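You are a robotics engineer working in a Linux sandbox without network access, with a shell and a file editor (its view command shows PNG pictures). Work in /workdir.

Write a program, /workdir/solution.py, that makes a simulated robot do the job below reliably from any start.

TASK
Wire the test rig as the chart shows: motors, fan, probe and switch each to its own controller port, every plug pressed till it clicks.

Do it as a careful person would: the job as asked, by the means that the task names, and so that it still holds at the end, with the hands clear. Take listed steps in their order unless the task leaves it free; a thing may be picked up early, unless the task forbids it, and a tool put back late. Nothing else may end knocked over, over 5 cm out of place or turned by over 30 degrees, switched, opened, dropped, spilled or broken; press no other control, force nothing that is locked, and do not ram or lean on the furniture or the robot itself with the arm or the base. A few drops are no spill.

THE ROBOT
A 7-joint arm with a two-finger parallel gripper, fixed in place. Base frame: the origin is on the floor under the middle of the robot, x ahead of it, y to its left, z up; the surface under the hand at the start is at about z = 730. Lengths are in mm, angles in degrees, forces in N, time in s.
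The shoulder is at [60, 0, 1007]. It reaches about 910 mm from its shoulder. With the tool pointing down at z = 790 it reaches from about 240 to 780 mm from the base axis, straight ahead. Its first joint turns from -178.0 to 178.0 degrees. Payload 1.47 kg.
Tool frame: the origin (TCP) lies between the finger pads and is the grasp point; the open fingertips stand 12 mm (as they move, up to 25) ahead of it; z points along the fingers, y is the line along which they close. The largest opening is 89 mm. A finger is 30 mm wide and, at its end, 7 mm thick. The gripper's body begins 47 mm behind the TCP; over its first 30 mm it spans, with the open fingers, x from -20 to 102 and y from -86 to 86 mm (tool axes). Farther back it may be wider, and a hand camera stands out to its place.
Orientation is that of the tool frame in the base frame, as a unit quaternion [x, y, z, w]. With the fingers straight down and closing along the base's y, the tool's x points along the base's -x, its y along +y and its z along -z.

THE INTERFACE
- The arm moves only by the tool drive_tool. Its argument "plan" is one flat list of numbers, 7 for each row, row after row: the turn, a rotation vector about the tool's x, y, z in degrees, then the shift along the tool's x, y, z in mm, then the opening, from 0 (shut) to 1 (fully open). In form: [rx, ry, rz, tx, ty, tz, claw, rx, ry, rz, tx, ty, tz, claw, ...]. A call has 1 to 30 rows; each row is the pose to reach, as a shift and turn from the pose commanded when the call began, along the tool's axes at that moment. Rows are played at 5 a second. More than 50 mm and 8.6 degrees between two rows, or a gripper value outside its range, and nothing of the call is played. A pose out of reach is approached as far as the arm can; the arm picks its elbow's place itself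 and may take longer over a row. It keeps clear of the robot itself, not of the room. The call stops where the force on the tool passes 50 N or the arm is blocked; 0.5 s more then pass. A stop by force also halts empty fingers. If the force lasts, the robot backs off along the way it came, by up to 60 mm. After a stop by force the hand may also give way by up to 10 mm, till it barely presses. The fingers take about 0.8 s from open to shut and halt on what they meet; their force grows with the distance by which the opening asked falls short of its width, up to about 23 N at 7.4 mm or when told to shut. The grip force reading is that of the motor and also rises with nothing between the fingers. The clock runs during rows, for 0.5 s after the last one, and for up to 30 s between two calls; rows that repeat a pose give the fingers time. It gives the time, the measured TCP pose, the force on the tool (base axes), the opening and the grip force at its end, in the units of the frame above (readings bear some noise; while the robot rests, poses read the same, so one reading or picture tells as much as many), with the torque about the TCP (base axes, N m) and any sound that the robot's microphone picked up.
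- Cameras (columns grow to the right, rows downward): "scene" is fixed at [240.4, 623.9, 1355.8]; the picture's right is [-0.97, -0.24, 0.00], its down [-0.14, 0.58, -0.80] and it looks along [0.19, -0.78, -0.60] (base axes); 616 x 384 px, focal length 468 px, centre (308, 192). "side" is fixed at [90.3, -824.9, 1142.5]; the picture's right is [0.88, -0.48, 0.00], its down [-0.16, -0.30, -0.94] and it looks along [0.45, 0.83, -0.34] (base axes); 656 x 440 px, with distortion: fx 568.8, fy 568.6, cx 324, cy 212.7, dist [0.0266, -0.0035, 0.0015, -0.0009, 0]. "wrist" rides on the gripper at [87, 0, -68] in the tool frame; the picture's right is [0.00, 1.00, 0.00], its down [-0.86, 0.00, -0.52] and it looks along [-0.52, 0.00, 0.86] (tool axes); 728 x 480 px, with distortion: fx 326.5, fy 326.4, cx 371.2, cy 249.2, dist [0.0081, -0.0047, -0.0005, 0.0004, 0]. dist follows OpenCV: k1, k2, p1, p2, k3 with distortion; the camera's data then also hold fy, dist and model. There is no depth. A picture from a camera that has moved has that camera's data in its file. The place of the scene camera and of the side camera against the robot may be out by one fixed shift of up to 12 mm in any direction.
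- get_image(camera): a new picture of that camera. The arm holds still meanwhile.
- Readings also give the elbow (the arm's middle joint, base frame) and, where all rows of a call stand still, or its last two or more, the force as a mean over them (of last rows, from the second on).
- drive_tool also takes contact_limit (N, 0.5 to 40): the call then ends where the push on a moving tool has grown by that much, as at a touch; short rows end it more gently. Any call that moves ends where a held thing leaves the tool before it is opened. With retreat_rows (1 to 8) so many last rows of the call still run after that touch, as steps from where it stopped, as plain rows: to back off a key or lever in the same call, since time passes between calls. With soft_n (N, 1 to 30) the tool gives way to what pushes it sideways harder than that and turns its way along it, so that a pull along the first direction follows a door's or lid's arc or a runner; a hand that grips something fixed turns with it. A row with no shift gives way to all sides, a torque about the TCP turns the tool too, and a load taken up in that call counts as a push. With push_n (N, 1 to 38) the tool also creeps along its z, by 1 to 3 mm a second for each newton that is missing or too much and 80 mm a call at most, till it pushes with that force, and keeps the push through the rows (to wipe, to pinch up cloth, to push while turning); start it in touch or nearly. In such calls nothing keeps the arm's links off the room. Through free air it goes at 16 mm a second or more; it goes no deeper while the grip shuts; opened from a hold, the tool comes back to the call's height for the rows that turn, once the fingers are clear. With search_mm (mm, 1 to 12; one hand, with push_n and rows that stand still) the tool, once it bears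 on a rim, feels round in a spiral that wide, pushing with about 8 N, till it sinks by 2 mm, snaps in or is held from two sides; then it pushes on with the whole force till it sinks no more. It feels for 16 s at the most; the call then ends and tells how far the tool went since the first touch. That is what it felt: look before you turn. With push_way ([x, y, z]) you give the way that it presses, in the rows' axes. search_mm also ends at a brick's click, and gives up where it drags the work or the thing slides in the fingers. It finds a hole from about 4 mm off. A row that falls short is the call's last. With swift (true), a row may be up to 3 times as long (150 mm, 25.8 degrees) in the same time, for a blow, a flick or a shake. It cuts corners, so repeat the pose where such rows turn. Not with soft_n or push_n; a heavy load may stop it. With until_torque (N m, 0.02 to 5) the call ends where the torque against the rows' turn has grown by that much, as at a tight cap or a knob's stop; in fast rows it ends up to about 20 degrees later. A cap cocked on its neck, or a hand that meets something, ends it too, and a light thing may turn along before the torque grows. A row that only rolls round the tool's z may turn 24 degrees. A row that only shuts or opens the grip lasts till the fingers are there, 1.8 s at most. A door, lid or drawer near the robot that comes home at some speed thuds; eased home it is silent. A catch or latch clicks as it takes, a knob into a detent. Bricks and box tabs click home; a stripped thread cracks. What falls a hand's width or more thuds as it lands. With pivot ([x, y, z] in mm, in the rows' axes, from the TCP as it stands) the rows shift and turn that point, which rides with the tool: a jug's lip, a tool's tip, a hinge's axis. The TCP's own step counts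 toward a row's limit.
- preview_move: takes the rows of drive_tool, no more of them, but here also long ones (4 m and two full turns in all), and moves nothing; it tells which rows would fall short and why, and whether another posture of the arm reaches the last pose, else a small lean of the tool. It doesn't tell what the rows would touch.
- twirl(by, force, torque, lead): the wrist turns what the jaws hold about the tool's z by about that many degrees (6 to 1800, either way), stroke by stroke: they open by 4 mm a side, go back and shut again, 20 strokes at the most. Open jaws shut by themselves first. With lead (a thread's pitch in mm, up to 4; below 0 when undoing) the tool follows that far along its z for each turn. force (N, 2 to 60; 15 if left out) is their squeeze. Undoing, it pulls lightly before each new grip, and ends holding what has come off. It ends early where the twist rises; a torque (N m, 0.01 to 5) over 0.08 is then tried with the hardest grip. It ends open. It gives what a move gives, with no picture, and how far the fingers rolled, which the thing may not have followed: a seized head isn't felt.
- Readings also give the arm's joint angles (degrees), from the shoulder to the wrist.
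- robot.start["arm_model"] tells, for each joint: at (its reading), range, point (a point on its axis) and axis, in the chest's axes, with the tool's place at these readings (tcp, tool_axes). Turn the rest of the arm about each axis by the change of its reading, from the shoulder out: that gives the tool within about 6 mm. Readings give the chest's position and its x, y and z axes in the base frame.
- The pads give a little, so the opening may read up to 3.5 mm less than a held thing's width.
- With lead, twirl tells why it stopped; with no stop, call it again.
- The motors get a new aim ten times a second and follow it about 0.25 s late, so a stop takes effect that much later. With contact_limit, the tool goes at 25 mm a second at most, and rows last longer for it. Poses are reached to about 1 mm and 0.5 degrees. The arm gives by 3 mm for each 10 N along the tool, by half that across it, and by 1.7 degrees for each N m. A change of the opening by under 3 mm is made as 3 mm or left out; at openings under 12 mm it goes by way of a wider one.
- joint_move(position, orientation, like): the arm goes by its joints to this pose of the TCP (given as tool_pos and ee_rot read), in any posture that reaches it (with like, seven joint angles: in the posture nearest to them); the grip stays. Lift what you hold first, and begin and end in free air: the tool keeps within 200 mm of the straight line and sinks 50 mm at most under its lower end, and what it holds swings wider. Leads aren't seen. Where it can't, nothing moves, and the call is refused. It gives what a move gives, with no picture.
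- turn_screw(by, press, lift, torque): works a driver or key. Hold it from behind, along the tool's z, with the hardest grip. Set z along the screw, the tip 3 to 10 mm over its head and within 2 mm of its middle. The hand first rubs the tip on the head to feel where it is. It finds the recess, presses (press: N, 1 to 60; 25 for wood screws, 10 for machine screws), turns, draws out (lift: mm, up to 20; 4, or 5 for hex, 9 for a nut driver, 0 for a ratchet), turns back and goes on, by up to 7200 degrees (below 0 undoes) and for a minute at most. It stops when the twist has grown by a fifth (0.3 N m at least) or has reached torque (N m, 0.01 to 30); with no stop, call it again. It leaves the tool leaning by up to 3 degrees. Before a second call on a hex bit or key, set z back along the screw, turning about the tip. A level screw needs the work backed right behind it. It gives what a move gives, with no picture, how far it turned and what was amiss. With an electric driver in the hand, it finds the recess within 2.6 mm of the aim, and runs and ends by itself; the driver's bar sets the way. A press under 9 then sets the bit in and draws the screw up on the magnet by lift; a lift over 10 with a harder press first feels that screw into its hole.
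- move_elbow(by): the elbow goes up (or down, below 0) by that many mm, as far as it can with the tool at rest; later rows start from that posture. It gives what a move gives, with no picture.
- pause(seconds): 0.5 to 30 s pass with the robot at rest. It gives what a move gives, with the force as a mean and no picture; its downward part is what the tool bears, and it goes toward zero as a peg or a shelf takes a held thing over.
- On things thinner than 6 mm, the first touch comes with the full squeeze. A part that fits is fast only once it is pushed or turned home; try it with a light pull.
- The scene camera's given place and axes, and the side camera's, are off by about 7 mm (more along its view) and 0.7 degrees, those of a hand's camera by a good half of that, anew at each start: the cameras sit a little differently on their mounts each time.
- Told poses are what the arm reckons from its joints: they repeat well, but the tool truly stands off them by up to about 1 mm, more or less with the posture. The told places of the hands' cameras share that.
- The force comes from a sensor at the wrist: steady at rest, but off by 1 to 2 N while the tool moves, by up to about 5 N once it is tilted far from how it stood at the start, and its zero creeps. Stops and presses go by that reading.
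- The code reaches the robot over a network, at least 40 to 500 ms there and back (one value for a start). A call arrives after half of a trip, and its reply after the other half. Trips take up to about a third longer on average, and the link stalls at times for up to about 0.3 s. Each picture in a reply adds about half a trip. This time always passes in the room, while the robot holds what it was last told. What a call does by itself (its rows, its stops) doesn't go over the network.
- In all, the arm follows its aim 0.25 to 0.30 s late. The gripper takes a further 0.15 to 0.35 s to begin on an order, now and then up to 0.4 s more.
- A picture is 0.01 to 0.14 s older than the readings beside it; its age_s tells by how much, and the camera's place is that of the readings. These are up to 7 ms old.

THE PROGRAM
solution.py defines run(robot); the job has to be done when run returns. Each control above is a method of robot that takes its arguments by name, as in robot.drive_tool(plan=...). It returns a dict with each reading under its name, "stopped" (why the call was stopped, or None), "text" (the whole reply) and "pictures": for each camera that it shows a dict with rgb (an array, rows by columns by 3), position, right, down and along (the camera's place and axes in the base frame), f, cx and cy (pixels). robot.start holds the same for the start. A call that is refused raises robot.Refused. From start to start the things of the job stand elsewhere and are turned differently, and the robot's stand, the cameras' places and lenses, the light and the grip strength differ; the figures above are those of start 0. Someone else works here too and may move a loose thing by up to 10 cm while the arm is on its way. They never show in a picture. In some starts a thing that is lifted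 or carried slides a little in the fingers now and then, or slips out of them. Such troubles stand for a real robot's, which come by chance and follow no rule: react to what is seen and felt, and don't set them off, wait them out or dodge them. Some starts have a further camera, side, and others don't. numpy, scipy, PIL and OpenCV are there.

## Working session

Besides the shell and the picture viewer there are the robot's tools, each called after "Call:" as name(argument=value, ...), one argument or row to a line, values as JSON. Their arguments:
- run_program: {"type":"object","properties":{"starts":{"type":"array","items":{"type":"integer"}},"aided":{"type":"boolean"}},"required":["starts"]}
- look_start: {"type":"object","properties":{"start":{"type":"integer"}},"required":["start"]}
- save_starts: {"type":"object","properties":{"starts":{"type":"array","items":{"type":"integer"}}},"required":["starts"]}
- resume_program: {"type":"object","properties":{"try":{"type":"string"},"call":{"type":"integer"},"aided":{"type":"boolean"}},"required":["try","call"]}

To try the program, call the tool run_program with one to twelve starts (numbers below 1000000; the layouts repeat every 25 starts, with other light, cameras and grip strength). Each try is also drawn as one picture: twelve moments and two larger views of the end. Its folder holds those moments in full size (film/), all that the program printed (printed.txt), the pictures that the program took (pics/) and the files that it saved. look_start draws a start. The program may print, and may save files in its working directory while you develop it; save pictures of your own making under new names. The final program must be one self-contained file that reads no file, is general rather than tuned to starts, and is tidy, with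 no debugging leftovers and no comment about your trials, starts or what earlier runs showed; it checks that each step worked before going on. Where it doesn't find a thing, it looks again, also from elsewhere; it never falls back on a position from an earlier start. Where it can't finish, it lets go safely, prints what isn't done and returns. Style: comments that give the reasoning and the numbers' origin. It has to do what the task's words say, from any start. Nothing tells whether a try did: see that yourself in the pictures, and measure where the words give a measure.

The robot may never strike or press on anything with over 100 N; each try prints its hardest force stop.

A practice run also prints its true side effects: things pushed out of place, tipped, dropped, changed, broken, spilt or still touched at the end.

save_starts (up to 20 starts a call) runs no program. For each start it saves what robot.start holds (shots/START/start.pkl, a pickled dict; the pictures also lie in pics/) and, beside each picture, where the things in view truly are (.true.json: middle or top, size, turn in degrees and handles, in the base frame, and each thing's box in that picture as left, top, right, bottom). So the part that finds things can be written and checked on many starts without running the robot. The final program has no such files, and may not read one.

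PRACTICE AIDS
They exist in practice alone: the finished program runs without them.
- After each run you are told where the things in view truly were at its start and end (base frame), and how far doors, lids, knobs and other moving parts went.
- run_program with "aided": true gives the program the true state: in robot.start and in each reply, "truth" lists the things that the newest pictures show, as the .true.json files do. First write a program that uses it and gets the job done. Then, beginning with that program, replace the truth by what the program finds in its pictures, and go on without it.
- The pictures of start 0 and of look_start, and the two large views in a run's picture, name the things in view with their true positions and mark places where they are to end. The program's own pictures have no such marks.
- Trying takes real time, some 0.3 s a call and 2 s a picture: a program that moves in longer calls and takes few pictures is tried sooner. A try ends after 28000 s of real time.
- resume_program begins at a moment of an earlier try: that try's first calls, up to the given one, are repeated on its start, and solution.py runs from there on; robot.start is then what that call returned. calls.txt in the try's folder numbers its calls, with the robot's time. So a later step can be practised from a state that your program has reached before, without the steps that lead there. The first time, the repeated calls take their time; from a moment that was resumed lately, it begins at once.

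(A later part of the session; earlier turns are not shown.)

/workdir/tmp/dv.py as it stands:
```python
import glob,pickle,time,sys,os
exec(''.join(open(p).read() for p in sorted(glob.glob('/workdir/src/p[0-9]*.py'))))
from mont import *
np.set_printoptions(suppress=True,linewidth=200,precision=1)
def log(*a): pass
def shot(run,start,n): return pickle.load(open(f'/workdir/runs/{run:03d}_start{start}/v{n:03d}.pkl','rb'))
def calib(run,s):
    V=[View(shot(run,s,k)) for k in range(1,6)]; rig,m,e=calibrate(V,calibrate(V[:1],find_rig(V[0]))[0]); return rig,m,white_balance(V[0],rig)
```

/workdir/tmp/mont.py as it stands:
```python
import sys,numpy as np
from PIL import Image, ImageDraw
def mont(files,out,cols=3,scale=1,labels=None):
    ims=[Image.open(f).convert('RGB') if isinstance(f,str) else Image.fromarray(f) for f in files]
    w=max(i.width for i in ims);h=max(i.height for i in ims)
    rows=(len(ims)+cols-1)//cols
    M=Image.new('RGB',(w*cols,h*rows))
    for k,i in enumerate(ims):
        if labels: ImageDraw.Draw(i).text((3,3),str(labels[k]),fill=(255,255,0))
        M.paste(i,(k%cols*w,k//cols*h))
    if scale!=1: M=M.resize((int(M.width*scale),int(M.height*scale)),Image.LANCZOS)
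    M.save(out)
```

```bash
cd /workdir && for s in 2 8 11; do echo == $s; grep -E '^(LAY|PICK|TROUBLE|  refind|  grip|PIC )' runs/016_start$s/log.txt | awk '/^PIC /{n=$2;next}{print n, $0}' | cut -c1-135 | head -17; done; grep -A26 'rig offset' runs/016_start2/log.txt | grep -E 'offset|press|band' | cut -c1-120;  grep -B1 -A26 'rig offset' runs/016_start4/log.txt | grep -E 'offset|press|band' | cut -c1-120
```

```text
== 2
11 PICK <blue [463.8 347.3 734.8] yaw 94 up [-0.03, -0.02, 1.0] s 1.00> (0, -80, 40)
12   refind <blue [463.9 345.9 735. ] yaw 94 up [-0.02, -0.0, 1.0] s 1.00> 1 [-1.3 -0.1  0.2]
13   refind <blue [463.7 344.5 740.6] yaw 93 up [-0.1, -0.03, 0.99] s 0.77> 2 [-2.9  0.1  5.1]
13 TROUBLE the blue plug does not lie flat
18 LAY <blue [463.6 347.7 733.8] yaw 94 up [-0.03, -0.0, 1.0] s 1.00> -> <blue [394.  328.3 735. ] yaw 123 up [0.0, 0.0, 1.0] s 0.00> [
19   refind <blue [464.2 347.  735.2] yaw 94 up [-0.03, 0.0, 1.0] s 1.00> 1 [-0.7 -0.6  1.4]
20   refind <blue [464.2 347.  735.2] yaw 94 up [-0.03, 0.0, 1.0] s 1.00> 1 [-0.7 -0.6  1.4]
25 PICK <blue [395.  330.2 735.2] yaw 127 up [-0.04, 0.02, 1.0] s 1.00> (0, -80, 40)
26   refind <blue [394.4 329.4 735. ] yaw 127 up [-0.04, -0.0, 1.0] s 1.00> 1 [-0.2  0.9 -0.3]
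27   refind <blue [394.4 329.4 735. ] yaw 127 up [-0.04, -0.0, 1.0] s 1.00> 1 [-0.3  0.9 -0.3]
28   grip early -1.4 behind 13.0 <blue [393.9 330.4 734.4] yaw 127 up [-0.0, 0.0, 1.0] s 0.81>
34 TROUBLE the plug was not seen
39 TROUBLE the plug was not seen
44 LAY <blue [505.  -63.5 741.9] yaw -90 up [-0.01, 1.0, 0.0] s 0.92> -> <blue [ 454.  -183.7  735. ] yaw -128 up [0.0, 0.0, 1.0] s 0.0
45   refind <blue [504.3 -63.  733.2] yaw -87 up [-0.03, 1.0, -0.01] s 0.74> 1 [-0.5 -8.8  0.2]
46 TROUBLE the blue plug is no longer where it was
51 LAY <blue [504.3 -64.1 739.9] yaw -90 up [-0.0, 1.0, 0.0] s 0.97> -> <blue [ 454.  -183.7  735. ] yaw -128 up [0.0, 0.0, 1.0] s 0.00
== 8
11 PICK <blue [413.6 188.3 734.1] yaw 89 up [-0.02, -0.01, 1.0] s 0.94> (0, -80, 40)
12   refind <blue [413.6 188.2 735. ] yaw 90 up [-0.0, -0.0, 1.0] s 1.00> 1 [-0.   0.1  1. ]
13   refind <blue [413.5 188.6 733.9] yaw 90 up [-0.01, 0.01, 1.0] s 1.00> 2 [ 0.3  0.2 -0.1]
14   grip early -0.1 behind 6.2 <blue [413.2 181.9 735.5] yaw 89 up [-0.0, -0.0, 1.0] s 0.22>
15   grip early -0.6 behind 18.4 <blue [412.8 188.5 735.2] yaw 89 up [-0.0, -0.0, 1.0] s 0.90>
16   grip early -0.5 behind 5.3 <blue [413.  181.6 735.1] yaw 90 up [-0.0, -0.0, 1.0] s 0.21>
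16 TROUBLE got no good grip on the blue plug
21 LAY <blue [412.3 187.9 735.2] yaw 89 up [-0.02, 0.01, 1.0] s 0.95> -> <blue [332.  179.4 735. ] yaw 120 up [0.0, 0.0, 1.0] s 0.00> [
22   refind <blue [412.5 188.6 735.8] yaw 89 up [-0.08, -0.0, 1.0] s 0.85> 1 [ 0.6 -0.2  0.2]
23 TROUBLE the blue plug is no longer where it was
28 LAY <blue [412.1 188.4 733.6] yaw 89 up [-0.01, 0.01, 1.0] s 0.96> -> <blue [332.  179.4 735. ] yaw 120 up [0.0, 0.0, 1.0] s 0.00> [
29   refind <blue [412.3 188.6 735.5] yaw 90 up [-0.05, 0.0, 1.0] s 0.85> 1 [ 0.2 -0.1  1.6]
30   refind <blue [412.3 189.  735.9] yaw 90 up [-0.02, 0.01, 1.0] s 0.85> 2 [ 0.5 -0.1  2.3]
35 PICK <blue [332.7 178.5 736.3] yaw 120 up [-0.14, 0.01, 0.99] s 0.91> (0, -80, 40)
36   refind <blue [332.3 178.6 735.9] yaw 121 up [-0.12, 0.0, 0.99] s 1.00> 1 [ 0.3  0.3 -0.3]
37   refind <blue [332.5 178.6 736.3] yaw 120 up [-0.13, -0.0, 0.99] s 0.96> 2 [0.2 0.1 0. ]
37 TROUBLE the blue plug does not lie flat
== 11
11 LAY <blue [418.7 229.5 734.8] yaw 90 up [-0.04, 0.05, 1.0] s 1.00> -> <blue [330.5 277.4 735. ] yaw 115 up [0.0, 0.0, 1.0] s 0.00> [
12   refind <blue [419.7 229.7 736. ] yaw 90 up [-0.11, 0.0, 0.99] s 0.85> 1 [ 0.2 -1.   0.7]
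13   refind <blue [419.6 230.  735.9] yaw 90 up [-0.03, 0.01, 1.0] s 0.81> 2 [ 0.4 -0.9  1.2]
18 PICK <blue [329.9 277.  735.1] yaw 115 up [-0.03, 0.01, 1.0] s 0.95> (0, -80, 40)
19   refind <blue [330.2 277.5 734.9] yaw 114 up [0.0, -0.0, 1.0] s 0.97> 1 [ 0.3 -0.5  0.1]
20   refind <blue [330.2 278.2 732.3] yaw 115 up [0.02, 0.0, 1.0] s 0.95> 2 [ 1.  -0.7 -2.3]
20 TROUBLE the blue plug does not lie flat
25 LAY <blue [330.  277.  735.7] yaw 115 up [-0.03, 0.0, 1.0] s 0.95> -> <blue [387.3 301.8 735. ] yaw 91 up [0.0, 0.0, 1.0] s 0.00> [-
26   refind <blue [330.3 277.7 735.8] yaw 114 up [-0.1, 0.0, 1.0] s 0.85> 1 [ 0.5 -0.7 -0.4]
27   refind <blue [330.4 277.9 735.6] yaw 114 up [-0.02, -0.0, 1.0] s 0.81> 2 [ 0.7 -0.7  0. ]
32 PICK <blue [386.9 301.6 733.6] yaw 90 up [-0.02, -0.0, 1.0] s 0.99> (0, -80, 40)
33   refind <blue [387.4 301.2 734.9] yaw 91 up [-0.0, 0.0, 1.0] s 1.00> 1 [-0.4 -0.4  1.4]
34   refind <blue [387.4 302.  731.3] yaw 91 up [0.02, -0.01, 1.0] s 0.96> 2 [ 0.5 -0.5 -2.1]
34 TROUBLE the blue plug does not lie flat
39 LAY <blue [387.  301.3 734.6] yaw 90 up [-0.02, -0.0, 1.0] s 0.94> -> <blue [330.1 302.3 735. ] yaw 112 up [0.0, 0.0, 1.0] s 0.00> [
40   refind <blue [387.5 301.4 735.4] yaw 91 up [-0.04, -0.0, 1.0] s 0.85> 1 [ 0.1 -0.5  0.7]
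41   refind <blue [387.4 301.4 735.4] yaw 90 up [-0.01, 0.0, 1.0] s 0.88> 2 [ 0.1 -0.4  0.9]
   rig offset [-2.04, -0.52, 0.06] 372 456
   press [ 0.2 -0.3] depth -0.3 push 1.2 []
   press [ 0.4 -0.4] depth 0.9 push 2.1 []
   press [ 0.2 -0.3] depth 1.5 push 5.3 []
   press [ 0.3 -0. ] depth 2.0 push 8.6 []
   press [0.4 0.7] depth 3.4 push 10.1 []
   press [0.2 0.7] depth 3.8 push 12.9 []
   press [0.4 0.4] depth 7.6 push 8.4 ['snap']
   band 0.7 2.29
   rig offset [-0.53, 0.09, 0.58] 379 471
   press [ 0.5 -1.2] depth -0.1 push 0.7 []
   press [0.1 0.2] depth 1.3 push 2.9 []
   press [0.4 0.3] depth 1.9 push 5.2 []
   press [0.5 0.4] depth 2.1 push 7.1 []
   press [0.7 0.6] depth 3.3 push 8.8 []
   press [0.5 0.8] depth 3.8 push 12.1 []
   press [0.3 0.3] depth 4.5 push 13.7 []
   press [0.6 0.5] depth 6.7 push 14.0 ['snap']
```

```bash
cd /workdir/tmp && python -c "
from dv import *
mont([f'../runs/016_start{s}/film/'+sorted(os.listdir(f'../runs/016_start{s}/film'))[-1] for s in (2,4)]+[f'../runs/016_start{s}/film/'+sorted(os.listdir(f'../runs/016_start{s}/film'))[-2] for s in (2,4)],'a.png',2)"; ls ../runs/016_start2/film
```

```text
00_0s.png
01_23s.png
02_55s.png
03_80s.png
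04_105s.png
05_126s.png
06_159s.png
07_187s.png
08_226s.png
09_283s.png
10_347s.png
11_400s.png
```

```bash
cd /workdir && wc -l src/*.py && cat src/p1_base.py src/p2_arm.py
```

```text
   12 src/dev.py
   82 src/p1_base.py
  147 src/p2_arm.py
  233 src/p3_rig.py
  248 src/p4_plug.py
   87 src/p5_room.py
  394 src/p6_job.py
 1203 total
import re

import cv2
import numpy as np
from scipy.ndimage import gaussian_filter, map_coordinates
from scipy.optimize import least_squares
from scipy.spatial.transform import Rotation

# ---------------------------------------------------------------- geometry

UP = np.array([0.0, 0.0, 1.0])


def vec(*values):
    return np.array(values, float)


def unit(v):
    return v / np.linalg.norm(v)


def heading(degrees):
    """Level unit vector, turned from the base's x."""
    return vec(np.cos(np.radians(degrees)), np.sin(np.radians(degrees)), 0)


def bearing(v):
    return np.degrees(np.arctan2(v[1], v[0]))


def wrap(degrees):
    return (degrees + 180) % 360 - 180


def turn(rotvec):
    """Rotation matrix of a rotation vector in degrees."""
    return cv2.Rodrigues(np.radians(np.array(rotvec, float)))[0]


def turn_of(R):
    return Rotation.from_matrix(R).as_rotvec(degrees=True)


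def plug_axes(yaw, dip=0.0, roll=0.0):
    """Axes (nose, side, top) of a plug that heads to yaw with its nose dipped."""
    return turn([0, 0, yaw]) @ turn([0, dip, 0]) @ turn([roll, 0, 0])


def hand_axes(axes, lean):
    """Tool axes for a grip on a plug's sides. With lean 0 the fingers point at
    its top face, with 90 along its nose; the camera is on the side of the top."""
    c, s = np.cos(np.radians(lean)), np.sin(np.radians(lean))
    return axes @ np.array([[c, 0, s], [0, -1, 0], [s, 0, -c]])


# ------------------------------------------------- the things (measured, mm)

# Rig frame: origin on the bench under the middle of the controller's row of
# ports, x toward the devices, y along the row. Sizes were triangulated from
# hand-camera pictures.
BENCH_Z = 730.0
PLATE_TOP, CONTROLLER_TOP = 12.0, 38.0
NOSE_WIDTH = {"black": 12.0, "red": 7.0, "blue": 9.5, "yellow": 9.5}

# The chart: device -> lead colour, controller port, device socket (mouths).
WIRING = {
    "extruder motor": ("black", (0, 16, 40), (122, 140, 62)),    # port EXTR
    "cooling fan": ("red", (0, -16, 40), (122, 84, 34)),         # port FAN
    "bed motor": ("black", (0, 80, 40), (122, 28, 62)),          # port BED
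    "height probe": ("blue", (0, -80, 40), (122, -28, 34)),      # port PROBE
    "gantry motor": ("black", (0, 48, 40), (122, -84, 62)),      # port GANTRY
    "end switch": ("yellow", (0, -48, 40), (122, -140, 34)),     # port STOP
}

# Plug frame: origin in the middle of the shoulder, x along the nose.
BODY_LENGTH, BODY_WIDTH, BODY_HEIGHT, NOSE_LENGTH = 16.0, 14.0, 10.0, 7.0
LEAD_LENGTH = 400.0


# The hand: tool frame.
FULL_OPENING = 89.0
CAMERA = vec(87, 0, -68)


# ---------------------------------------------------------------- the arm

class Trouble(Exception):
    """A step did not work; the job tries again from a fresh look."""


class Awkward(Trouble):
    """A plug cannot be gripped as it lies."""


class Kinematics:
    """The arm's joints. Postures are chosen here, because a chain of straight
    moves would wind the wrist up against its limits."""

    def __init__(self, start):
        model = start["arm_model"]
        chest, axes = vec(*start["chest position"]), np.array(start["chest axes"], float)
        self.zero = np.array(model["at"], float)
        self.points = model["point"] @ axes + chest
        self.axes = np.array([unit(a) for a in model["axis"] @ axes])
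        self.tcp = model["tcp"] @ axes + chest
        self.R = Rotation.from_matrix((model["tool_axes"] @ axes).T).as_matrix()
        self.low, self.high = np.array(model["range"], float).T + [[4], [-4]]
        # Elbow and wrist stay bent one way and short of folding onto themselves.
        self.low[[3, 5]], self.high[[3, 5]] = (8, 10), (163, 140)

    def forward(self, q):
        """TCP, tool axes, and a point and the direction of each joint's axis."""
        R, shift = np.eye(3), np.zeros(3)
        points, axes = np.zeros((7, 3)), np.zeros((7, 3))
        for i, angle in enumerate(q - self.zero):
            points[i], axes[i] = R @ self.points[i] + shift, R @ self.axes[i]
            R = R @ turn(angle * self.axes[i])
            shift = points[i] - R @ self.points[i]
        return R @ self.tcp + shift, R @ self.R, points, axes

    def off_centre(self, q):
        return (2 * q - self.low - self.high) / (self.high - self.low)

    def inverse(self, p, R, q, rounds=30):
        """Posture near q for a pose, or None. Spare freedom shuns the limits."""
        for k in range(rounds):
            tcp, now, points, axes = self.forward(q)
            error = np.r_[(p - tcp) / 300, cv2.Rodrigues(R @ now.T)[0].ravel()]
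            J = np.r_[np.cross(axes, tcp - points).T / 300, axes.T]
            pull = -0.3 * self.off_centre(q) ** 5 * (k < rounds - 6)
            free = np.ones(7)
            for _ in range(2):
                Jf = J * free
                inverse = Jf.T @ np.linalg.inv(Jf @ Jf.T + 1e-4 * np.eye(6))
                step = inverse @ error + pull * free - inverse @ (Jf @ pull)
                free = free * ~(((q <= self.low) & (step < 0)) | ((q >= self.high) & (step > 0)))
            q = np.clip(q + np.degrees(step * min(1, 0.4 / (abs(step).max() + 1e-9))), self.low, self.high)
        return q if np.linalg.norm(error) < 0.003 else None

    def strain(self, q):
        """Small for a posture with room in every joint and the elbow high and in line."""
        elbow = self.forward(q)[2][3]
        return (self.off_centre(q) ** 6).sum() + (q[2] / 150) ** 2 + max(0, BENCH_Z + 300 - elbow[2]) / 50

    def postures(self, poses, now, key=0):
        """The least strained unbroken chain of postures through the poses, solved
        outward from the one numbered key; None if there is none."""
        az = bearing(poses[key][0])
        seeds = [now, vec(az, 0, 0, 120, 0, 60, 0)]
        for s in (1, -1):
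            seeds += [vec(az, 20, 0, 120, -s * 90, 70, s * 150),
                      vec(az + s * 50, 50, -s * 50, 120, -s * 30, 60, s * 140),
                      vec(az - s * 40, 50, s * 50, 100, -s * 50, 120, s * 160)]
        best = (4.5, None)
        for seed in seeds:
            chain = {}
            for i in [*range(key, len(poses)), *range(key - 1, -1, -1)]:
                near = seed if i == key else chain[i - 1 if i > key else i + 1]
                q = self.inverse(*poses[i], near, 36 if i == key else 20)
                if q is None or (i != key and abs(q - near).max() > 75):
                    break
                chain[i] = q
            else:
                cost = max(map(self.strain, chain.values())) + abs(chain[0] - now).max() / 600
                if cost < best[0]:
                    best = (cost, [chain[i] for i in range(len(poses))])
        return best[1]


class Arm:
    """Moves in base coordinates, and the newest readings."""

    def __init__(self, robot):
        self.robot = robot
        self.kinematics = Kinematics(robot.start)
        self.sounds = []
        self.note(robot.start)
        self.claw = min(1.0, self.opening / FULL_OPENING)

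    def note(self, reply):
        self.p = vec(*reply["tool_pos"])
        self.R = Rotation.from_quat(reply["ee_rot"]).as_matrix()
        self.q = vec(*reply["joint angles"])
        self.force = vec(*reply["contact_force"])
        self.opening = reply["opening"]
        self.stopped = reply.get("stopped")
        self.sounds += re.findall(r"snap|pop", str(reply.get("heard")))
        log("   t%.0f" % reply["time"], self.p, "F", self.force, "op", self.opening, "q", self.q.round().astype(int), reply.get("heard") or "", (self.stopped or "")[:50])  #dev

    def shift(self, by, turned=(0, 0, 0), step=30.0, hold=0, **options):
        """Straight move in rows of at most step mm and 7 degrees. False if stopped."""
        whole = np.r_[self.R.T @ turned, self.R.T @ by]
        rows = max(1, int(np.ceil(max(np.linalg.norm(by) / step, np.linalg.norm(turned) / 7))))
        rows = min(rows, 30 - hold)
        plan = [[*(whole * min(k + 1, rows) / rows), self.claw] for k in range(rows + hold)]
        self.note(self.robot.drive_tool(plan=np.ravel(plan).tolist(), **options))
        return not self.stopped

    def move(self, p, R=None, **options):
        """Measured from where the tool is, so each move also takes out the last one's error."""
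        return self.shift(p - self.p, turn_of((self.R if R is None else R) @ self.R.T), **options)

    def grip(self, opening):
        if opening / FULL_OPENING != self.claw:
            self.claw = opening / FULL_OPENING
            self.shift(np.zeros(3), hold=3)

    def swing(self, q):
        """By the joints to the posture q. If that is refused, the tool follows
        the same way in straight pieces, which ends near that posture too."""
        p, R = self.kinematics.forward(q)[:2]
        try:
            self.note(self.robot.joint_move(position=p.tolist(), like=q.tolist(),
                                            orientation=Rotation.from_matrix(R).as_quat().tolist()))
        except self.robot.Refused:
            log("refused", q)  #dev
            start, pieces = self.q, int(abs(q - self.q).max() / 35) + 1
            for k in range(1, pieces + 1):
                self.move(*self.kinematics.forward(start + (q - start) * k / pieces)[:2], step=20)
                if self.stopped:
                    break
        if self.stopped:
            raise Trouble("the arm met something on its way")

    def picture(self):
        reply = self.robot.get_image(camera="wrist")
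        shot = {**reply["pictures"]["wrist"], "tcp": self.p, "tool": self.R, "opening": self.opening}
        keep(shot, reply)  #dev
        return shot
```

```bash
cd /workdir && cat src/p3_rig.py
```

```text
# ---------------------------------------------------------------- pictures

class View:
    """A picture with its camera, corrected by the calibrated mount error."""

    def __init__(self, picture, mount=np.zeros(6), gain=np.ones(3)):
        self.picture = picture
        self.rgb = picture["rgb"].astype(np.float32) * gain.astype(np.float32)
        # Only white is light in all three channels; the log cancels shadows.
        self.light = np.log(self.rgb.min(2) + 20)
        self.slopes = [gaussian_filter(self.rgb.min(2), 0.8, order=order) for order in ((0, 1), (1, 0))]
        self.f = vec(picture["f"], picture.get("fy", picture["f"]))
        self.centre = vec(picture["cx"], picture["cy"])
        self.dist = np.array(picture.get("dist", np.zeros(5)), float)
        told = np.c_[picture["right"], picture["down"], picture["along"]]
        self.told = Rotation.from_matrix(told).as_matrix()
        self.set_mount(mount)

    def set_mount(self, mount):
        self.position = self.picture["position"] + self.told @ mount[:3]
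        self.R = self.told @ turn(mount[3:])

    def project(self, points):
        q = (points - self.position) @ self.R
        depth = np.maximum(q[..., 2], 1.0)
        # The lens model only holds near the picture, so far points are clipped.
        x, y = np.clip(q[..., 0] / depth, -2, 2), np.clip(q[..., 1] / depth, -2, 2)
        k1, k2, p1, p2, k3 = self.dist
        r2 = x * x + y * y
        k = 1 + r2 * (k1 + r2 * (k2 + r2 * k3))
        xd = x * k + 2 * p1 * x * y + p2 * (r2 + 2 * x * x)
        yd = y * k + p1 * (r2 + 2 * y * y) + 2 * p2 * x * y
        return np.stack([xd, yd], -1) * self.f + self.centre

    def ray(self, pixel):
        K = np.array([[self.f[0], 0, self.centre[0]], [0, self.f[1], self.centre[1]], [0, 0, 1]])
        x, y = cv2.undistortPoints(np.array(pixel, float).reshape(1, 1, 2), K, self.dist).ravel()
        return unit(self.R @ vec(x, y, 1))

    def at_height(self, pixel, z):
        ray = self.ray(pixel)
        return self.position + ray * (z - self.position[2]) / ray[2]

    def clear(self, uv, margin=6):
        """Pixels inside the picture that the fingers do not hide. Their outline
        was read off pictures; the linkage flares out from row 385 on."""
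        u, v = uv[..., 0], uv[..., 1]
        h, w = self.rgb.shape[:2]
        opening = self.picture["opening"]
        aside = abs(u - self.project(self.picture["tcp"])[0])
        fingers = (v > 272) & (aside > 1.15 * opening - 4) & (aside < 62 + 1.3 * (opening + np.maximum(0, v - 385)))
        return (u > margin) & (u < w - margin) & (v > margin) & (v < h - margin) & ~fingers

    def plan(self, image, xs, ys, z):
        """The image as a plan of the level z: rows follow xs, columns ys."""
        X, Y = np.meshgrid(xs, ys, indexing="ij")
        uv = self.project(np.stack([X, Y, np.full(X.shape, z)], -1)).astype(np.float32)
        plan = cv2.remap(image, uv[..., 0], uv[..., 1], cv2.INTER_LINEAR, borderMode=cv2.BORDER_REPLICATE)
        return plan, self.clear(uv, 1)

    def edges(self, points, lighter, face, reach, slide=0):
        """Where edges on a face with that normal lie in the picture, within reach
        pixels: which were found, their pixels and their normals. The whole pattern
        may first slide, so that no single edge locks onto lettering."""
        uv = self.project(points)
        tangent = self.project(points + 0.1 * np.cross(face, lighter)) - uv
        normal = tangent[:, ::-1] * [1, -1] / (np.linalg.norm(tangent, axis=1)[:, None] + 1e-9)
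        normal *= np.sign(((self.project(points + 0.1 * lighter) - uv) * normal).sum(1))[:, None]
        index = np.flatnonzero(self.clear(uv, 4 + slide) & ((points - self.position) @ self.R[:, 2] > 30))
        uv, normal = uv[index], normal[index]

        def slope(at):
            return sample(self.slopes[0], at) * normal[:, 0] + sample(self.slopes[1], at) * normal[:, 1]

        shifts = np.mgrid[-slide:slide + 1, -slide:slide + 1].reshape(2, -1).T
        uv = uv + shifts[slope(uv + shifts[:, None]).sum(1).argmax()]
        steps = np.arange(-reach - 0.5, reach + 0.51, 0.25)
        profile = slope(uv + steps[:, None, None] * normal)
        peak, place = profile.max(0), profile.argmax(0)
        # A parabola through the peak and its neighbours a pixel to either side.
        before, at, after = (slope(uv + (steps[place] + k)[:, None] * normal) for k in (-1, 0, 1))
        offset = steps[place] + np.clip((after - before) / (2 * np.maximum(2 * at - before - after, 1e-6)), -0.5, 0.5)
        good = (place > 0) & (place < len(steps) - 1) & (peak > 5)
        return index[good], (uv + offset[:, None] * normal)[good], normal[good]


def sample(image, uv):
    return map_coordinates(image, [uv[..., 1], uv[..., 0]], order=1, mode="nearest")


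# ---------------------------------------------------------------- the rig

def rig_marks():
    """Level rectangles on the rig: x, y, z, length in x and in y, and +1 where
    they are lighter than their surroundings (labels, rims), -1 for mouths."""
    marks = []
    for colour, port, socket in WIRING.values():
        mouth = NOSE_WIDTH[colour] + 1
        marks += [(-22, port[1], CONTROLLER_TOP + 0.2, 10.3, 29.2, 1),
                  (79, socket[1], PLATE_TOP + 0.1, 20.3, 48.3, 1),
                  (0, port[1], port[2] - 0.2, 16.1, 18.2, 1),
                  (0, port[1], port[2] + 0.2, 7, mouth, -1),
                  (socket[0], socket[1], socket[2] + 0.2, 7, mouth, -1)]
    return np.array(marks)


def rig_edges():
    """Points on the marks' edges, with the direction to the lighter side."""
    points, lighter = [], []
    for x, y, z, lx, ly, sign in rig_marks():
        for out, length, half in ((vec(1, 0, 0), ly, lx / 2), (vec(0, 1, 0), lx, ly / 2)):
            for t in np.linspace(-0.35, 0.35, max(3, int(length / 3))):
                for side in (-1, 1):
                    points.append(vec(x, y, z) + side * half * out + t * length * out[[1, 0, 2]])
                    lighter.append(-sign * side * out)
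    return np.array(points), np.array(lighter)


EDGE_POINTS, EDGE_LIGHTER = rig_edges()


class Rig:
    """The rig's place: x, y, z of its origin and its yaw."""

    def __init__(self, x, y, z, yaw):
        self.origin, self.yaw = vec(x, y, z), yaw
        self.R = turn([0, 0, self.yaw])

    def world(self, points):
        return np.asarray(points, float) @ self.R.T + self.origin

    def local(self, points):
        return (points - self.origin) @ self.R

    def support(self, points):
        """Height of the bench, plate or controller under these points."""
        x, y, _ = np.moveaxis(self.local(points), -1, 0)
        return BENCH_Z + np.select([(abs(x + 7) < 26) & (abs(y) < 100), (abs(x - 65) < 115) & (abs(y) < 172)],
                                   [CONTROLLER_TOP, PLATE_TOP])

    def plan_axes(self):
        """Base x and y of a plan with 1 mm cells that takes in the leads' reach."""
        return self.origin[0] + np.arange(-340, 360.0), self.origin[1] + np.arange(-520, 440.0)


def find_rig(view):
    """Coarse place of the rig, or None. The purple controller with its white
    marks is matched together with the row of device labels, since the chart
    shows a purple bar too."""
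    r, g, b = np.moveaxis(view.rgb + 8, 2, 0)
    purple = np.clip(((b - g) / b - 0.1) * 3, 0, 1) * (r > 0.9 * g)
    xs, ys = np.arange(150, 950, 2.0), np.arange(-550, 550, 2.0)
    top, seen = view.plan(purple.astype(np.float32), xs, ys, BENCH_Z + CONTROLLER_TOP)
    low, _ = view.plan(view.light, xs, ys, BENCH_Z + PLATE_TOP)
    # A trace of texture keeps blank areas from correlating with anything.
    noise = np.random.default_rng(0).normal(0, 0.05, top.shape).astype(np.float32)
    top, low = top * seen + noise, low + noise
    grid = np.stack(np.meshgrid(np.arange(-44, 45, 2.0), np.arange(-180, 181, 2.0), indexing="ij"), -1)
    best = (0.8, None)      # two correlations; a true match sums to over 1.1
    for yaw in np.arange(-20, 20.1, 2):
        q = grid @ turn([0, 0, yaw])[:2, :2]
        box = (abs(q[..., 0] + 7) < 26) & (abs(q[..., 1]) < 101)
        labels = np.zeros_like(box)
        for x, y, z, lx, ly, sign in rig_marks():
            on_plate = z < PLATE_TOP + 1
            inside = (abs(q[..., 0] - (0 if on_plate else x)) < lx / 2) & (abs(q[..., 1] - y) < ly / 2)
            if on_plate:
                labels |= inside
            elif x <= 0:
                box &= ~inside
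        a = cv2.matchTemplate(top, box.astype(np.float32), cv2.TM_CCOEFF_NORMED)
        b = cv2.matchTemplate(low, labels.astype(np.float32), cv2.TM_CCOEFF_NORMED)
        shift = np.round(79 / 2 * heading(yaw)[:2]).astype(int)
        score = a + np.roll(cv2.dilate(b, np.ones((3, 3))), -shift, (0, 1))
        i, j = np.unravel_index(score.argmax(), score.shape)
        if score[i, j] > best[0]:
            best = (score[i, j], Rig(xs[i] + 44, ys[j] + 180, BENCH_Z, yaw))
    return best[1]


def measure_edges(view, rig, slide):
    return view.edges(rig.world(EDGE_POINTS), EDGE_LIGHTER @ rig.R.T, UP, 2.5, slide)


def edge_errors(view, rig, edges):
    index, uv, normal = edges
    return ((view.project(rig.world(EDGE_POINTS[index])) - uv) * normal).sum(1)


def calibrate(views, rig):
    """Fit the rig's place on the bench and the camera's mount error to views from
    different sides. Returns both and the median edge error in pixels."""
    start = np.r_[rig.origin[:2], rig.yaw, np.zeros(6)]
    # Weak priors: the mount is told to about 4 mm and 0.4 degrees.
    spread = vec(50, 50, 10, 4, 4, 4, 0.5, 0.5, 0.5)
    x = start.copy()
    for slide in (12, 6, 1):
        found = [measure_edges(view, Rig(*x[:2], BENCH_Z, x[2]), slide) for view in views]

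        def errors(x):
            for view in views:
                view.set_mount(x[3:])
            return np.concatenate([edge_errors(view, Rig(*x[:2], BENCH_Z, x[2]), edges)
                                   for view, edges in zip(views, found)] + [(x - start) / spread])

        x = least_squares(errors, x, loss="soft_l1", f_scale=0.3, max_nfev=20).x
        error = errors(x)
    return Rig(*x[:2], BENCH_Z, x[2]), x[3:], np.median(abs(error)) if len(error) > 150 * len(views) else np.inf


def rig_offset(view, rig):
    """How far off the rig seems from this posture: the arm's own error there."""
    x = np.zeros(3)
    for slide in (4, 0):
        found = measure_edges(view, Rig(*rig.origin + x, rig.yaw), slide)
        x = least_squares(lambda x: np.r_[edge_errors(view, Rig(*rig.origin + x, rig.yaw), found), x / 1.5],
                          x, loss="cauchy", f_scale=0.4, max_nfev=15).x
    met = (abs(edge_errors(view, Rig(*rig.origin + x, rig.yaw), found)) < 0.6).sum()
    log("   rig offset", x.round(2).tolist(), met, len(found[0]))  #dev
    return x if met > 50 and np.linalg.norm(x) < 4 else np.zeros(3)


def white_balance(view, rig):
    """Channel gains that make the device labels neutral."""
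    points = np.array([(79 + dx, socket[1] + dy, PLATE_TOP) for _, _, socket in WIRING.values()
                       for dx in range(-8, 9, 2) for dy in range(-22, 23, 2)])
    uv = view.project(rig.world(points))
    uv = uv[view.clear(uv)]
    rgb = np.stack([sample(view.rgb[..., c], uv) for c in range(3)], 1)
    white = np.median(rgb[rgb.sum(1) >= np.percentile(rgb.sum(1), 60)], 0)
    return white.mean() / white
```

```bash
cd /workdir && cat src/p4_plug.py
```

```text
# ---------------------------------------------------------------- the plugs

# How much a band darkens red, green and blue against the white body.
BAND_DARKENING = {"black": vec(1, 1, 1), "red": vec(0.25, 1, 1),
                  "blue": vec(1, 0.7, 0.2), "yellow": vec(0.05, 0.2, 1)}

# Spots on and around a plug's upper face: x and y in the plug frame.
SPOTS = {
    "front": [(-6, -3), (-6, 3), (-3, -3), (-3, 3), (0, 0), (3, 0)],
    "band": [(-11.5, -3.5), (-11.5, 0), (-11.5, 3.5)],
    "back": [(-15, -3.5), (-15, 3.5)],
    "left": [(-6, 10), (-2, 10), (4, 9)],
    "right": [(-6, -10), (-2, -10), (4, -9)],
    "ahead": [(10.5, -2), (10.5, 2)],
    "cable": [(-20, 0), (-24, 0), (-28, 0)],
    "flanks": [(-25, -6), (-25, 6), (-29, -6), (-29, 6)],
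}
BELOW_TOP = {"cable": 4.5, "flanks": 4.5}


def likeness(light):
    """How much the lightness at the SPOTS (first index) looks like a plug, 0 to 1:
    an even white head that stands out all round, a dark band, white, a cable."""
    front, band = light["front"].min(0), light["band"].max(0)
    terms = [(front - band) / 0.35,
             (light["back"].min(0) - band + 0.08) / 0.22,
             (light["flanks"].mean(0) - light["cable"].max(0)) / 0.3,
             (front - light["front"].max(0) + 0.4) / 0.25]
    terms += [(front - light[side].mean(0) + 0.08) / 0.28 for side in ("left", "right", "ahead")]
    terms = np.clip(terms, 0.02, 1)
    return np.sqrt(terms[:4].prod(0) * terms[4:].mean(0) * np.sqrt(terms[4:].min(0)))


class Plug:
    """A plug's colour, shoulder point and axes."""

    def __init__(self, colour, p, axes):
        self.colour, self.p, self.axes = colour, p, axes
        self.yaw = bearing(axes[:, 0])
        self.middle = self.point(-BODY_LENGTH / 2, 0, 0)
        self.score, self.views = 0.0, 0

    def point(self, *local):
        return self.p + self.axes @ vec(*local)

    def moved(self, x):
        """Shifted by x[:3] and turned by x[3:], in its own axes."""
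        return Plug(self.colour, self.p + self.axes @ x[:3], self.axes @ turn(x[3:]))

    def lies_flat(self, degrees, mm):
        return self.axes[2, 2] > np.cos(np.radians(degrees)) and abs(self.middle[2] - BENCH_Z - BODY_HEIGHT / 2) < mm

    def seen_from(self, p, R):
        """The same plug in the frame that has this origin and these axes."""
        return Plug(self.colour, (self.p - p) @ R, R.T @ self.axes)

    def carried_by(self, p, R):
        return Plug(self.colour, p + R @ self.p, R @ self.axes)

    def __repr__(self):  #dev
        return f"<{self.colour} {self.middle} yaw {self.yaw:.0f} up {self.axes[2].round(2).tolist()} s {self.score:.2f}>"  #dev


def spot_pixels(view, tops, axes, part):
    """Pixels of one part's spots for plugs whose upper faces end at tops."""
    spots = np.array([(x, y, -BELOW_TOP.get(part, 0)) for x, y in SPOTS[part]], float)
    return view.project((spots @ axes.T)[:, None] + tops)


def likeness_at(view, tops, axes):
    """Likeness of plugs at these places, and whether the view shows them."""
    pixels = {part: spot_pixels(view, tops, axes, part) for part in SPOTS}
    seen = view.clear(np.concatenate(list(pixels.values())), 1).all(0)
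    return likeness({part: sample(view.light, uv) for part, uv in pixels.items()}), seen


def band_colour(views, top, axes):
    darkening = np.zeros(3)
    for view in views:
        front, band = (np.array([sample(view.rgb[..., c], spot_pixels(view, top, axes, part)).mean()
                                 for c in range(3)]) for part in ("front", "band"))
        darkening += 1 - band / (front + 1)
    return max(BAND_DARKENING, key=lambda colour: darkening @ unit(BAND_DARKENING[colour]))


def spot_plugs(view, xs, ys, z):
    """Likely plugs on a plan of the level z with 1 mm cells: likeness, top, yaw."""
    plans = {}
    for below in (0, 4.5):
        plan, seen = view.plan(view.light, xs, ys, z - below)
        plans[below] = cv2.GaussianBlur(plan, (0, 0), 0.5).ravel()
    top = plans[0].reshape(seen.shape)
    seen[:32] = seen[-32:] = seen[:, :32] = seen[:, -32:] = False
    seen = cv2.erode(seen.astype(np.uint8), np.ones((9, 9))) > 0
    cells = np.flatnonzero(seen & (top > cv2.blur(top, (35, 35)) + 0.1))
    best, best_yaw = np.zeros(top.size, np.float32), np.zeros(top.size)
    for yaw in range(0, 360, 10):
        light = {}
        for part, spots in SPOTS.items():
            steps = np.round(np.array(spots) @ plug_axes(yaw)[:2, :2].T).astype(int) @ (len(ys), 1)
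            light[part] = plans[BELOW_TOP.get(part, 0)][steps[:, None] + cells]
        score = likeness(light)
        better = score > best[cells]
        best[cells[better]], best_yaw[cells[better]] = score[better], yaw
    best = cv2.GaussianBlur(best.reshape(top.shape), (0, 0), 0.7)
    peaks = np.argwhere((best > 0.3) & (best == cv2.dilate(best, np.ones((11, 11)))))
    return [(best[i, j], vec(xs[i], ys[j], z), best_yaw[i * len(ys) + j]) for i, j in peaks]


def plug_edges(plug):
    """Points on the edges of the face that is up, in the plug frame, and the way to
    their lighter side. Side faces are left out: in shade they match the wood."""
    upright = abs(plug.axes[2, 2]) > abs(plug.axes[2, 1])
    body, nose = vec(BODY_WIDTH, BODY_HEIGHT) / 2, vec(NOSE_WIDTH[plug.colour], 6) / 2
    (w, h), (nw, nh) = (body, nose) if upright else (body[::-1], nose[::-1])
    rows = [(x, y * w, h, way, 0, 0) for x, way in ((-9.5, 1), (-13.5, -1)) for y in np.linspace(-0.7, 0.7, 6)]
    rows += [(-BODY_LENGTH, y * w, h, 1, 0, 0) for y in (-0.7, -0.5, 0.5, 0.7)]
    rows += [(NOSE_LENGTH, y * nw, nh, -1, 0, 0) for y in np.linspace(-0.6, 0.6, 5)]
    for side in (-1, 1):
        rows += [(x, side * w, h, 0, -side, 0) for x in np.linspace(-8, -1.5, 6)]
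        rows += [(x, side * nw, nh, 0, -side, 0) for x in np.linspace(2.5, 5.5, 3)]
    roll = turn([0 if upright else -90 * np.sign(plug.axes[2, 1]), 0, 0])
    rows = np.array(rows, float)
    return rows[:, :3] @ roll.T, rows[:, 3:] @ roll.T


def fit_plug(views, plug, spread):
    """Fit the plug's edges to the views. spread: how far it may be off in each of
    its six freedoms. Its score becomes the share of edge points that are met."""
    points, lighter = plug_edges(plug)
    x = np.zeros(6)
    for reach in (2.5, 1.5, 1.2):
        now = plug.moved(x)
        P, across = now.p + points @ now.axes.T, lighter @ now.axes.T
        found = [view.edges(P, across, now.axes[:, np.argmax(abs(now.axes[2]))], reach) for view in views]

        def errors(x):
            at = plug.moved(x)
            parts = [((view.project(at.p + points[index] @ at.axes.T) - uv) * normal).sum(1)
                     for view, (index, uv, normal) in zip(views, found)]
            return np.concatenate(parts + [x / spread])

        x = least_squares(errors, x, loss="cauchy", f_scale=0.5, x_scale=spread, max_nfev=8).x
    fitted = plug.moved(x)
    visible = sum(view.clear(view.project(P), 4).sum() for view in views)
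    fitted.score = (abs(errors(x)[:-6]) < 0.7).sum() / max(visible, 12)
    return fitted


def place_plug(views, view, top, yaw, rig):
    """The plug that one view shows at top: its height from the other views, then the
    better fit of a plug lying flat and one on its narrow side. None if it is none."""
    axes, ray = plug_axes(yaw), top - view.position
    tops = top + np.outer(BENCH_Z + np.arange(8.0, 60) - top[2], ray / ray[2])
    scores, seen = np.array([likeness_at(other, tops, axes) for other in views]).swapaxes(0, 1)
    # Where one view alone shows the plug, it is taken to lie on what is under it.
    afloat = abs(tops[:, 2] - BODY_HEIGHT - rig.support(tops))
    merit = gaussian_filter(((scores - 0.3) * seen).sum(0), 1.5) - np.minimum(0.03 * afloat, 0.3)
    k = merit.argmax()
    showing = [other for other, score, ok in zip(views, scores[:, k], seen[:, k]) if ok and score > 0.25]
    if merit[k] < 0.2 or not showing:
        return None
    colour = band_colour(showing, tops[k], axes)
    spread = vec(6, 6, 6, 40, 40, 40) if len(showing) > 1 else vec(6, 6, 1, 4, 4, 40)
    flat = fit_plug(showing, Plug(colour, tops[k] - UP * BODY_HEIGHT / 2, axes), spread)
    on_side = fit_plug(showing, Plug(colour, tops[k] - UP * BODY_WIDTH / 2, plug_axes(yaw, 0, 90)),
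                       spread[[0, 2, 1, 3, 5, 4]])
    plug = on_side if on_side.score > flat.score + 0.05 else flat
    plug.views = len(showing)
    return plug if plug.score > 0.7 else None


def find_plugs(views, rig):
    """All loose plugs in the views. Among the devices too much looks like one."""
    spots = [(*spot, view) for view in views for spot in spot_plugs(view, *rig.plan_axes(), BENCH_Z + BODY_HEIGHT)]
    plugs = []
    for _, top, yaw, view in sorted(spots, key=lambda spot: -spot[0])[:80]:
        x, y, _ = rig.local(top)
        ray = unit(top - view.position)
        known = any(np.linalg.norm(np.cross(ray, plug.p + 5 * UP - top)) < 9 for plug in plugs)
        if not known and not (x > 100 and abs(y) < 175):
            plug = place_plug(views, view, top, yaw, rig)
            if plug and all(np.linalg.norm(plug.middle - other.middle) > 9 for other in plugs):
                plugs.append(plug)
    return plugs


def band_shift(view, plug):
    """How far along its axis a held plug's band is from where it should be, or None.
    Nose down, the plug is in the hand's shade and only the band stays distinct."""
    shifts, across = np.arange(-7, 7, 0.1), np.linspace(-4.5, 4.5, 7)
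    slopes = []
    for x, way in ((-9.5, 1), (-13.5, -1)):
        for dx in (0.5, -0.5):
            local = np.stack(np.broadcast_arrays(x + way * dx + shifts[:, None], across, BODY_HEIGHT / 2), -1)
            slopes.append(sample(view.light, view.project(plug.p + local @ plug.axes.T)))
    front, back = np.median(slopes[0] - slopes[1], 1), np.median(slopes[2] - slopes[3], 1)
    merit = gaussian_filter(front + back + 2 * np.minimum(front, back), 2)
    log("   band", round(shifts[merit.argmax()], 1), round(merit.max(), 2))  #dev
    return shifts[merit.argmax()] if merit.max() > 0.3 else None


# ---------------------------------------------------------------- the cables

def bench_maps(views, rig):
    """Two plans of the bench: how much each cell looks like black cable, and its
    distance from anything that is not bare, seen wood."""
    black, odd, count = 0, 0, 0
    for view in views:
        plan, seen = view.plan(view.rgb, *rig.plan_axes(), BENCH_Z + 2)
        # Coloured cables are bright in one channel at least; black ones in none.
        ridge = cv2.morphologyEx(np.log(plan.max(2) + 20), cv2.MORPH_BLACKHAT, np.ones((9, 9)))
        light = cv2.GaussianBlur(np.log(plan.min(2) + 20), (0, 0), 1)
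        marked = abs(light - cv2.blur(light, (21, 21))) > 0.2
        wood = cv2.blur(plan[..., 0] - 1.15 * plan[..., 2], (5, 5)) > 0
        black, odd, count = black + seen * np.minimum(ridge / 0.5, 1), odd + seen * (marked | ~wood), count + seen
    bare = (count > 0) & (odd < 0.5 * count)
    return (np.where(count > 0, black / np.maximum(count, 1), 0.6),
            cv2.distanceTransform(bare.astype(np.uint8), cv2.DIST_L2, 3))


def on_plan(plan, rig, points):
    xs, ys = rig.plan_axes()
    return map_coordinates(plan, [points[..., 0] - xs[0], points[..., 1] - ys[0]], order=1)


def other_end(plug, others, black, rig):
    """The plug at the other end of a black lead that lies flat, or None. A beam of
    gently bending tracks follows the cable for the lead's length."""
    step, bends = 4.0, vec(-18, -9, -3, 0, 3, 9, 18)
    at, way, score = plug.point(-22, 0, 0)[None, :2], vec(plug.yaw + 180), vec(0)
    best = (0.62, None)     # least mean blackness along a true track
    for k in range(1, int((LEAD_LENGTH + 15) / step)):
        way = (way[:, None] + bends).ravel()
        at = np.repeat(at, len(bends), 0) + step * np.c_[np.cos(np.radians(way)), np.sin(np.radians(way))]
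        score = (score[:, None] - (bends / 35) ** 2).ravel() + on_plan(black, rig, at)
        order = np.argsort(-score)
        cells = np.round(at[order] / 2) @ (1e6, 1e3) + np.round(way[order] % 360 / 12)
        kept = order[np.sort(np.unique(cells, return_index=True)[1])[:500]]
        at, way, score = at[kept], way[kept], score[kept]
        for other in others if k * step > LEAD_LENGTH - 50 else []:
            arrived = (np.linalg.norm(at - other.point(-24, 0, 0)[:2], axis=1) < 5) & (abs(wrap(way - other.yaw)) < 45)
            if other is not plug and arrived.any() and score[arrived].max() / k > best[0]:
                best = (score[arrived].max() / k, other)
    log("   trace", plug, best)  #dev
    return best[1]
```

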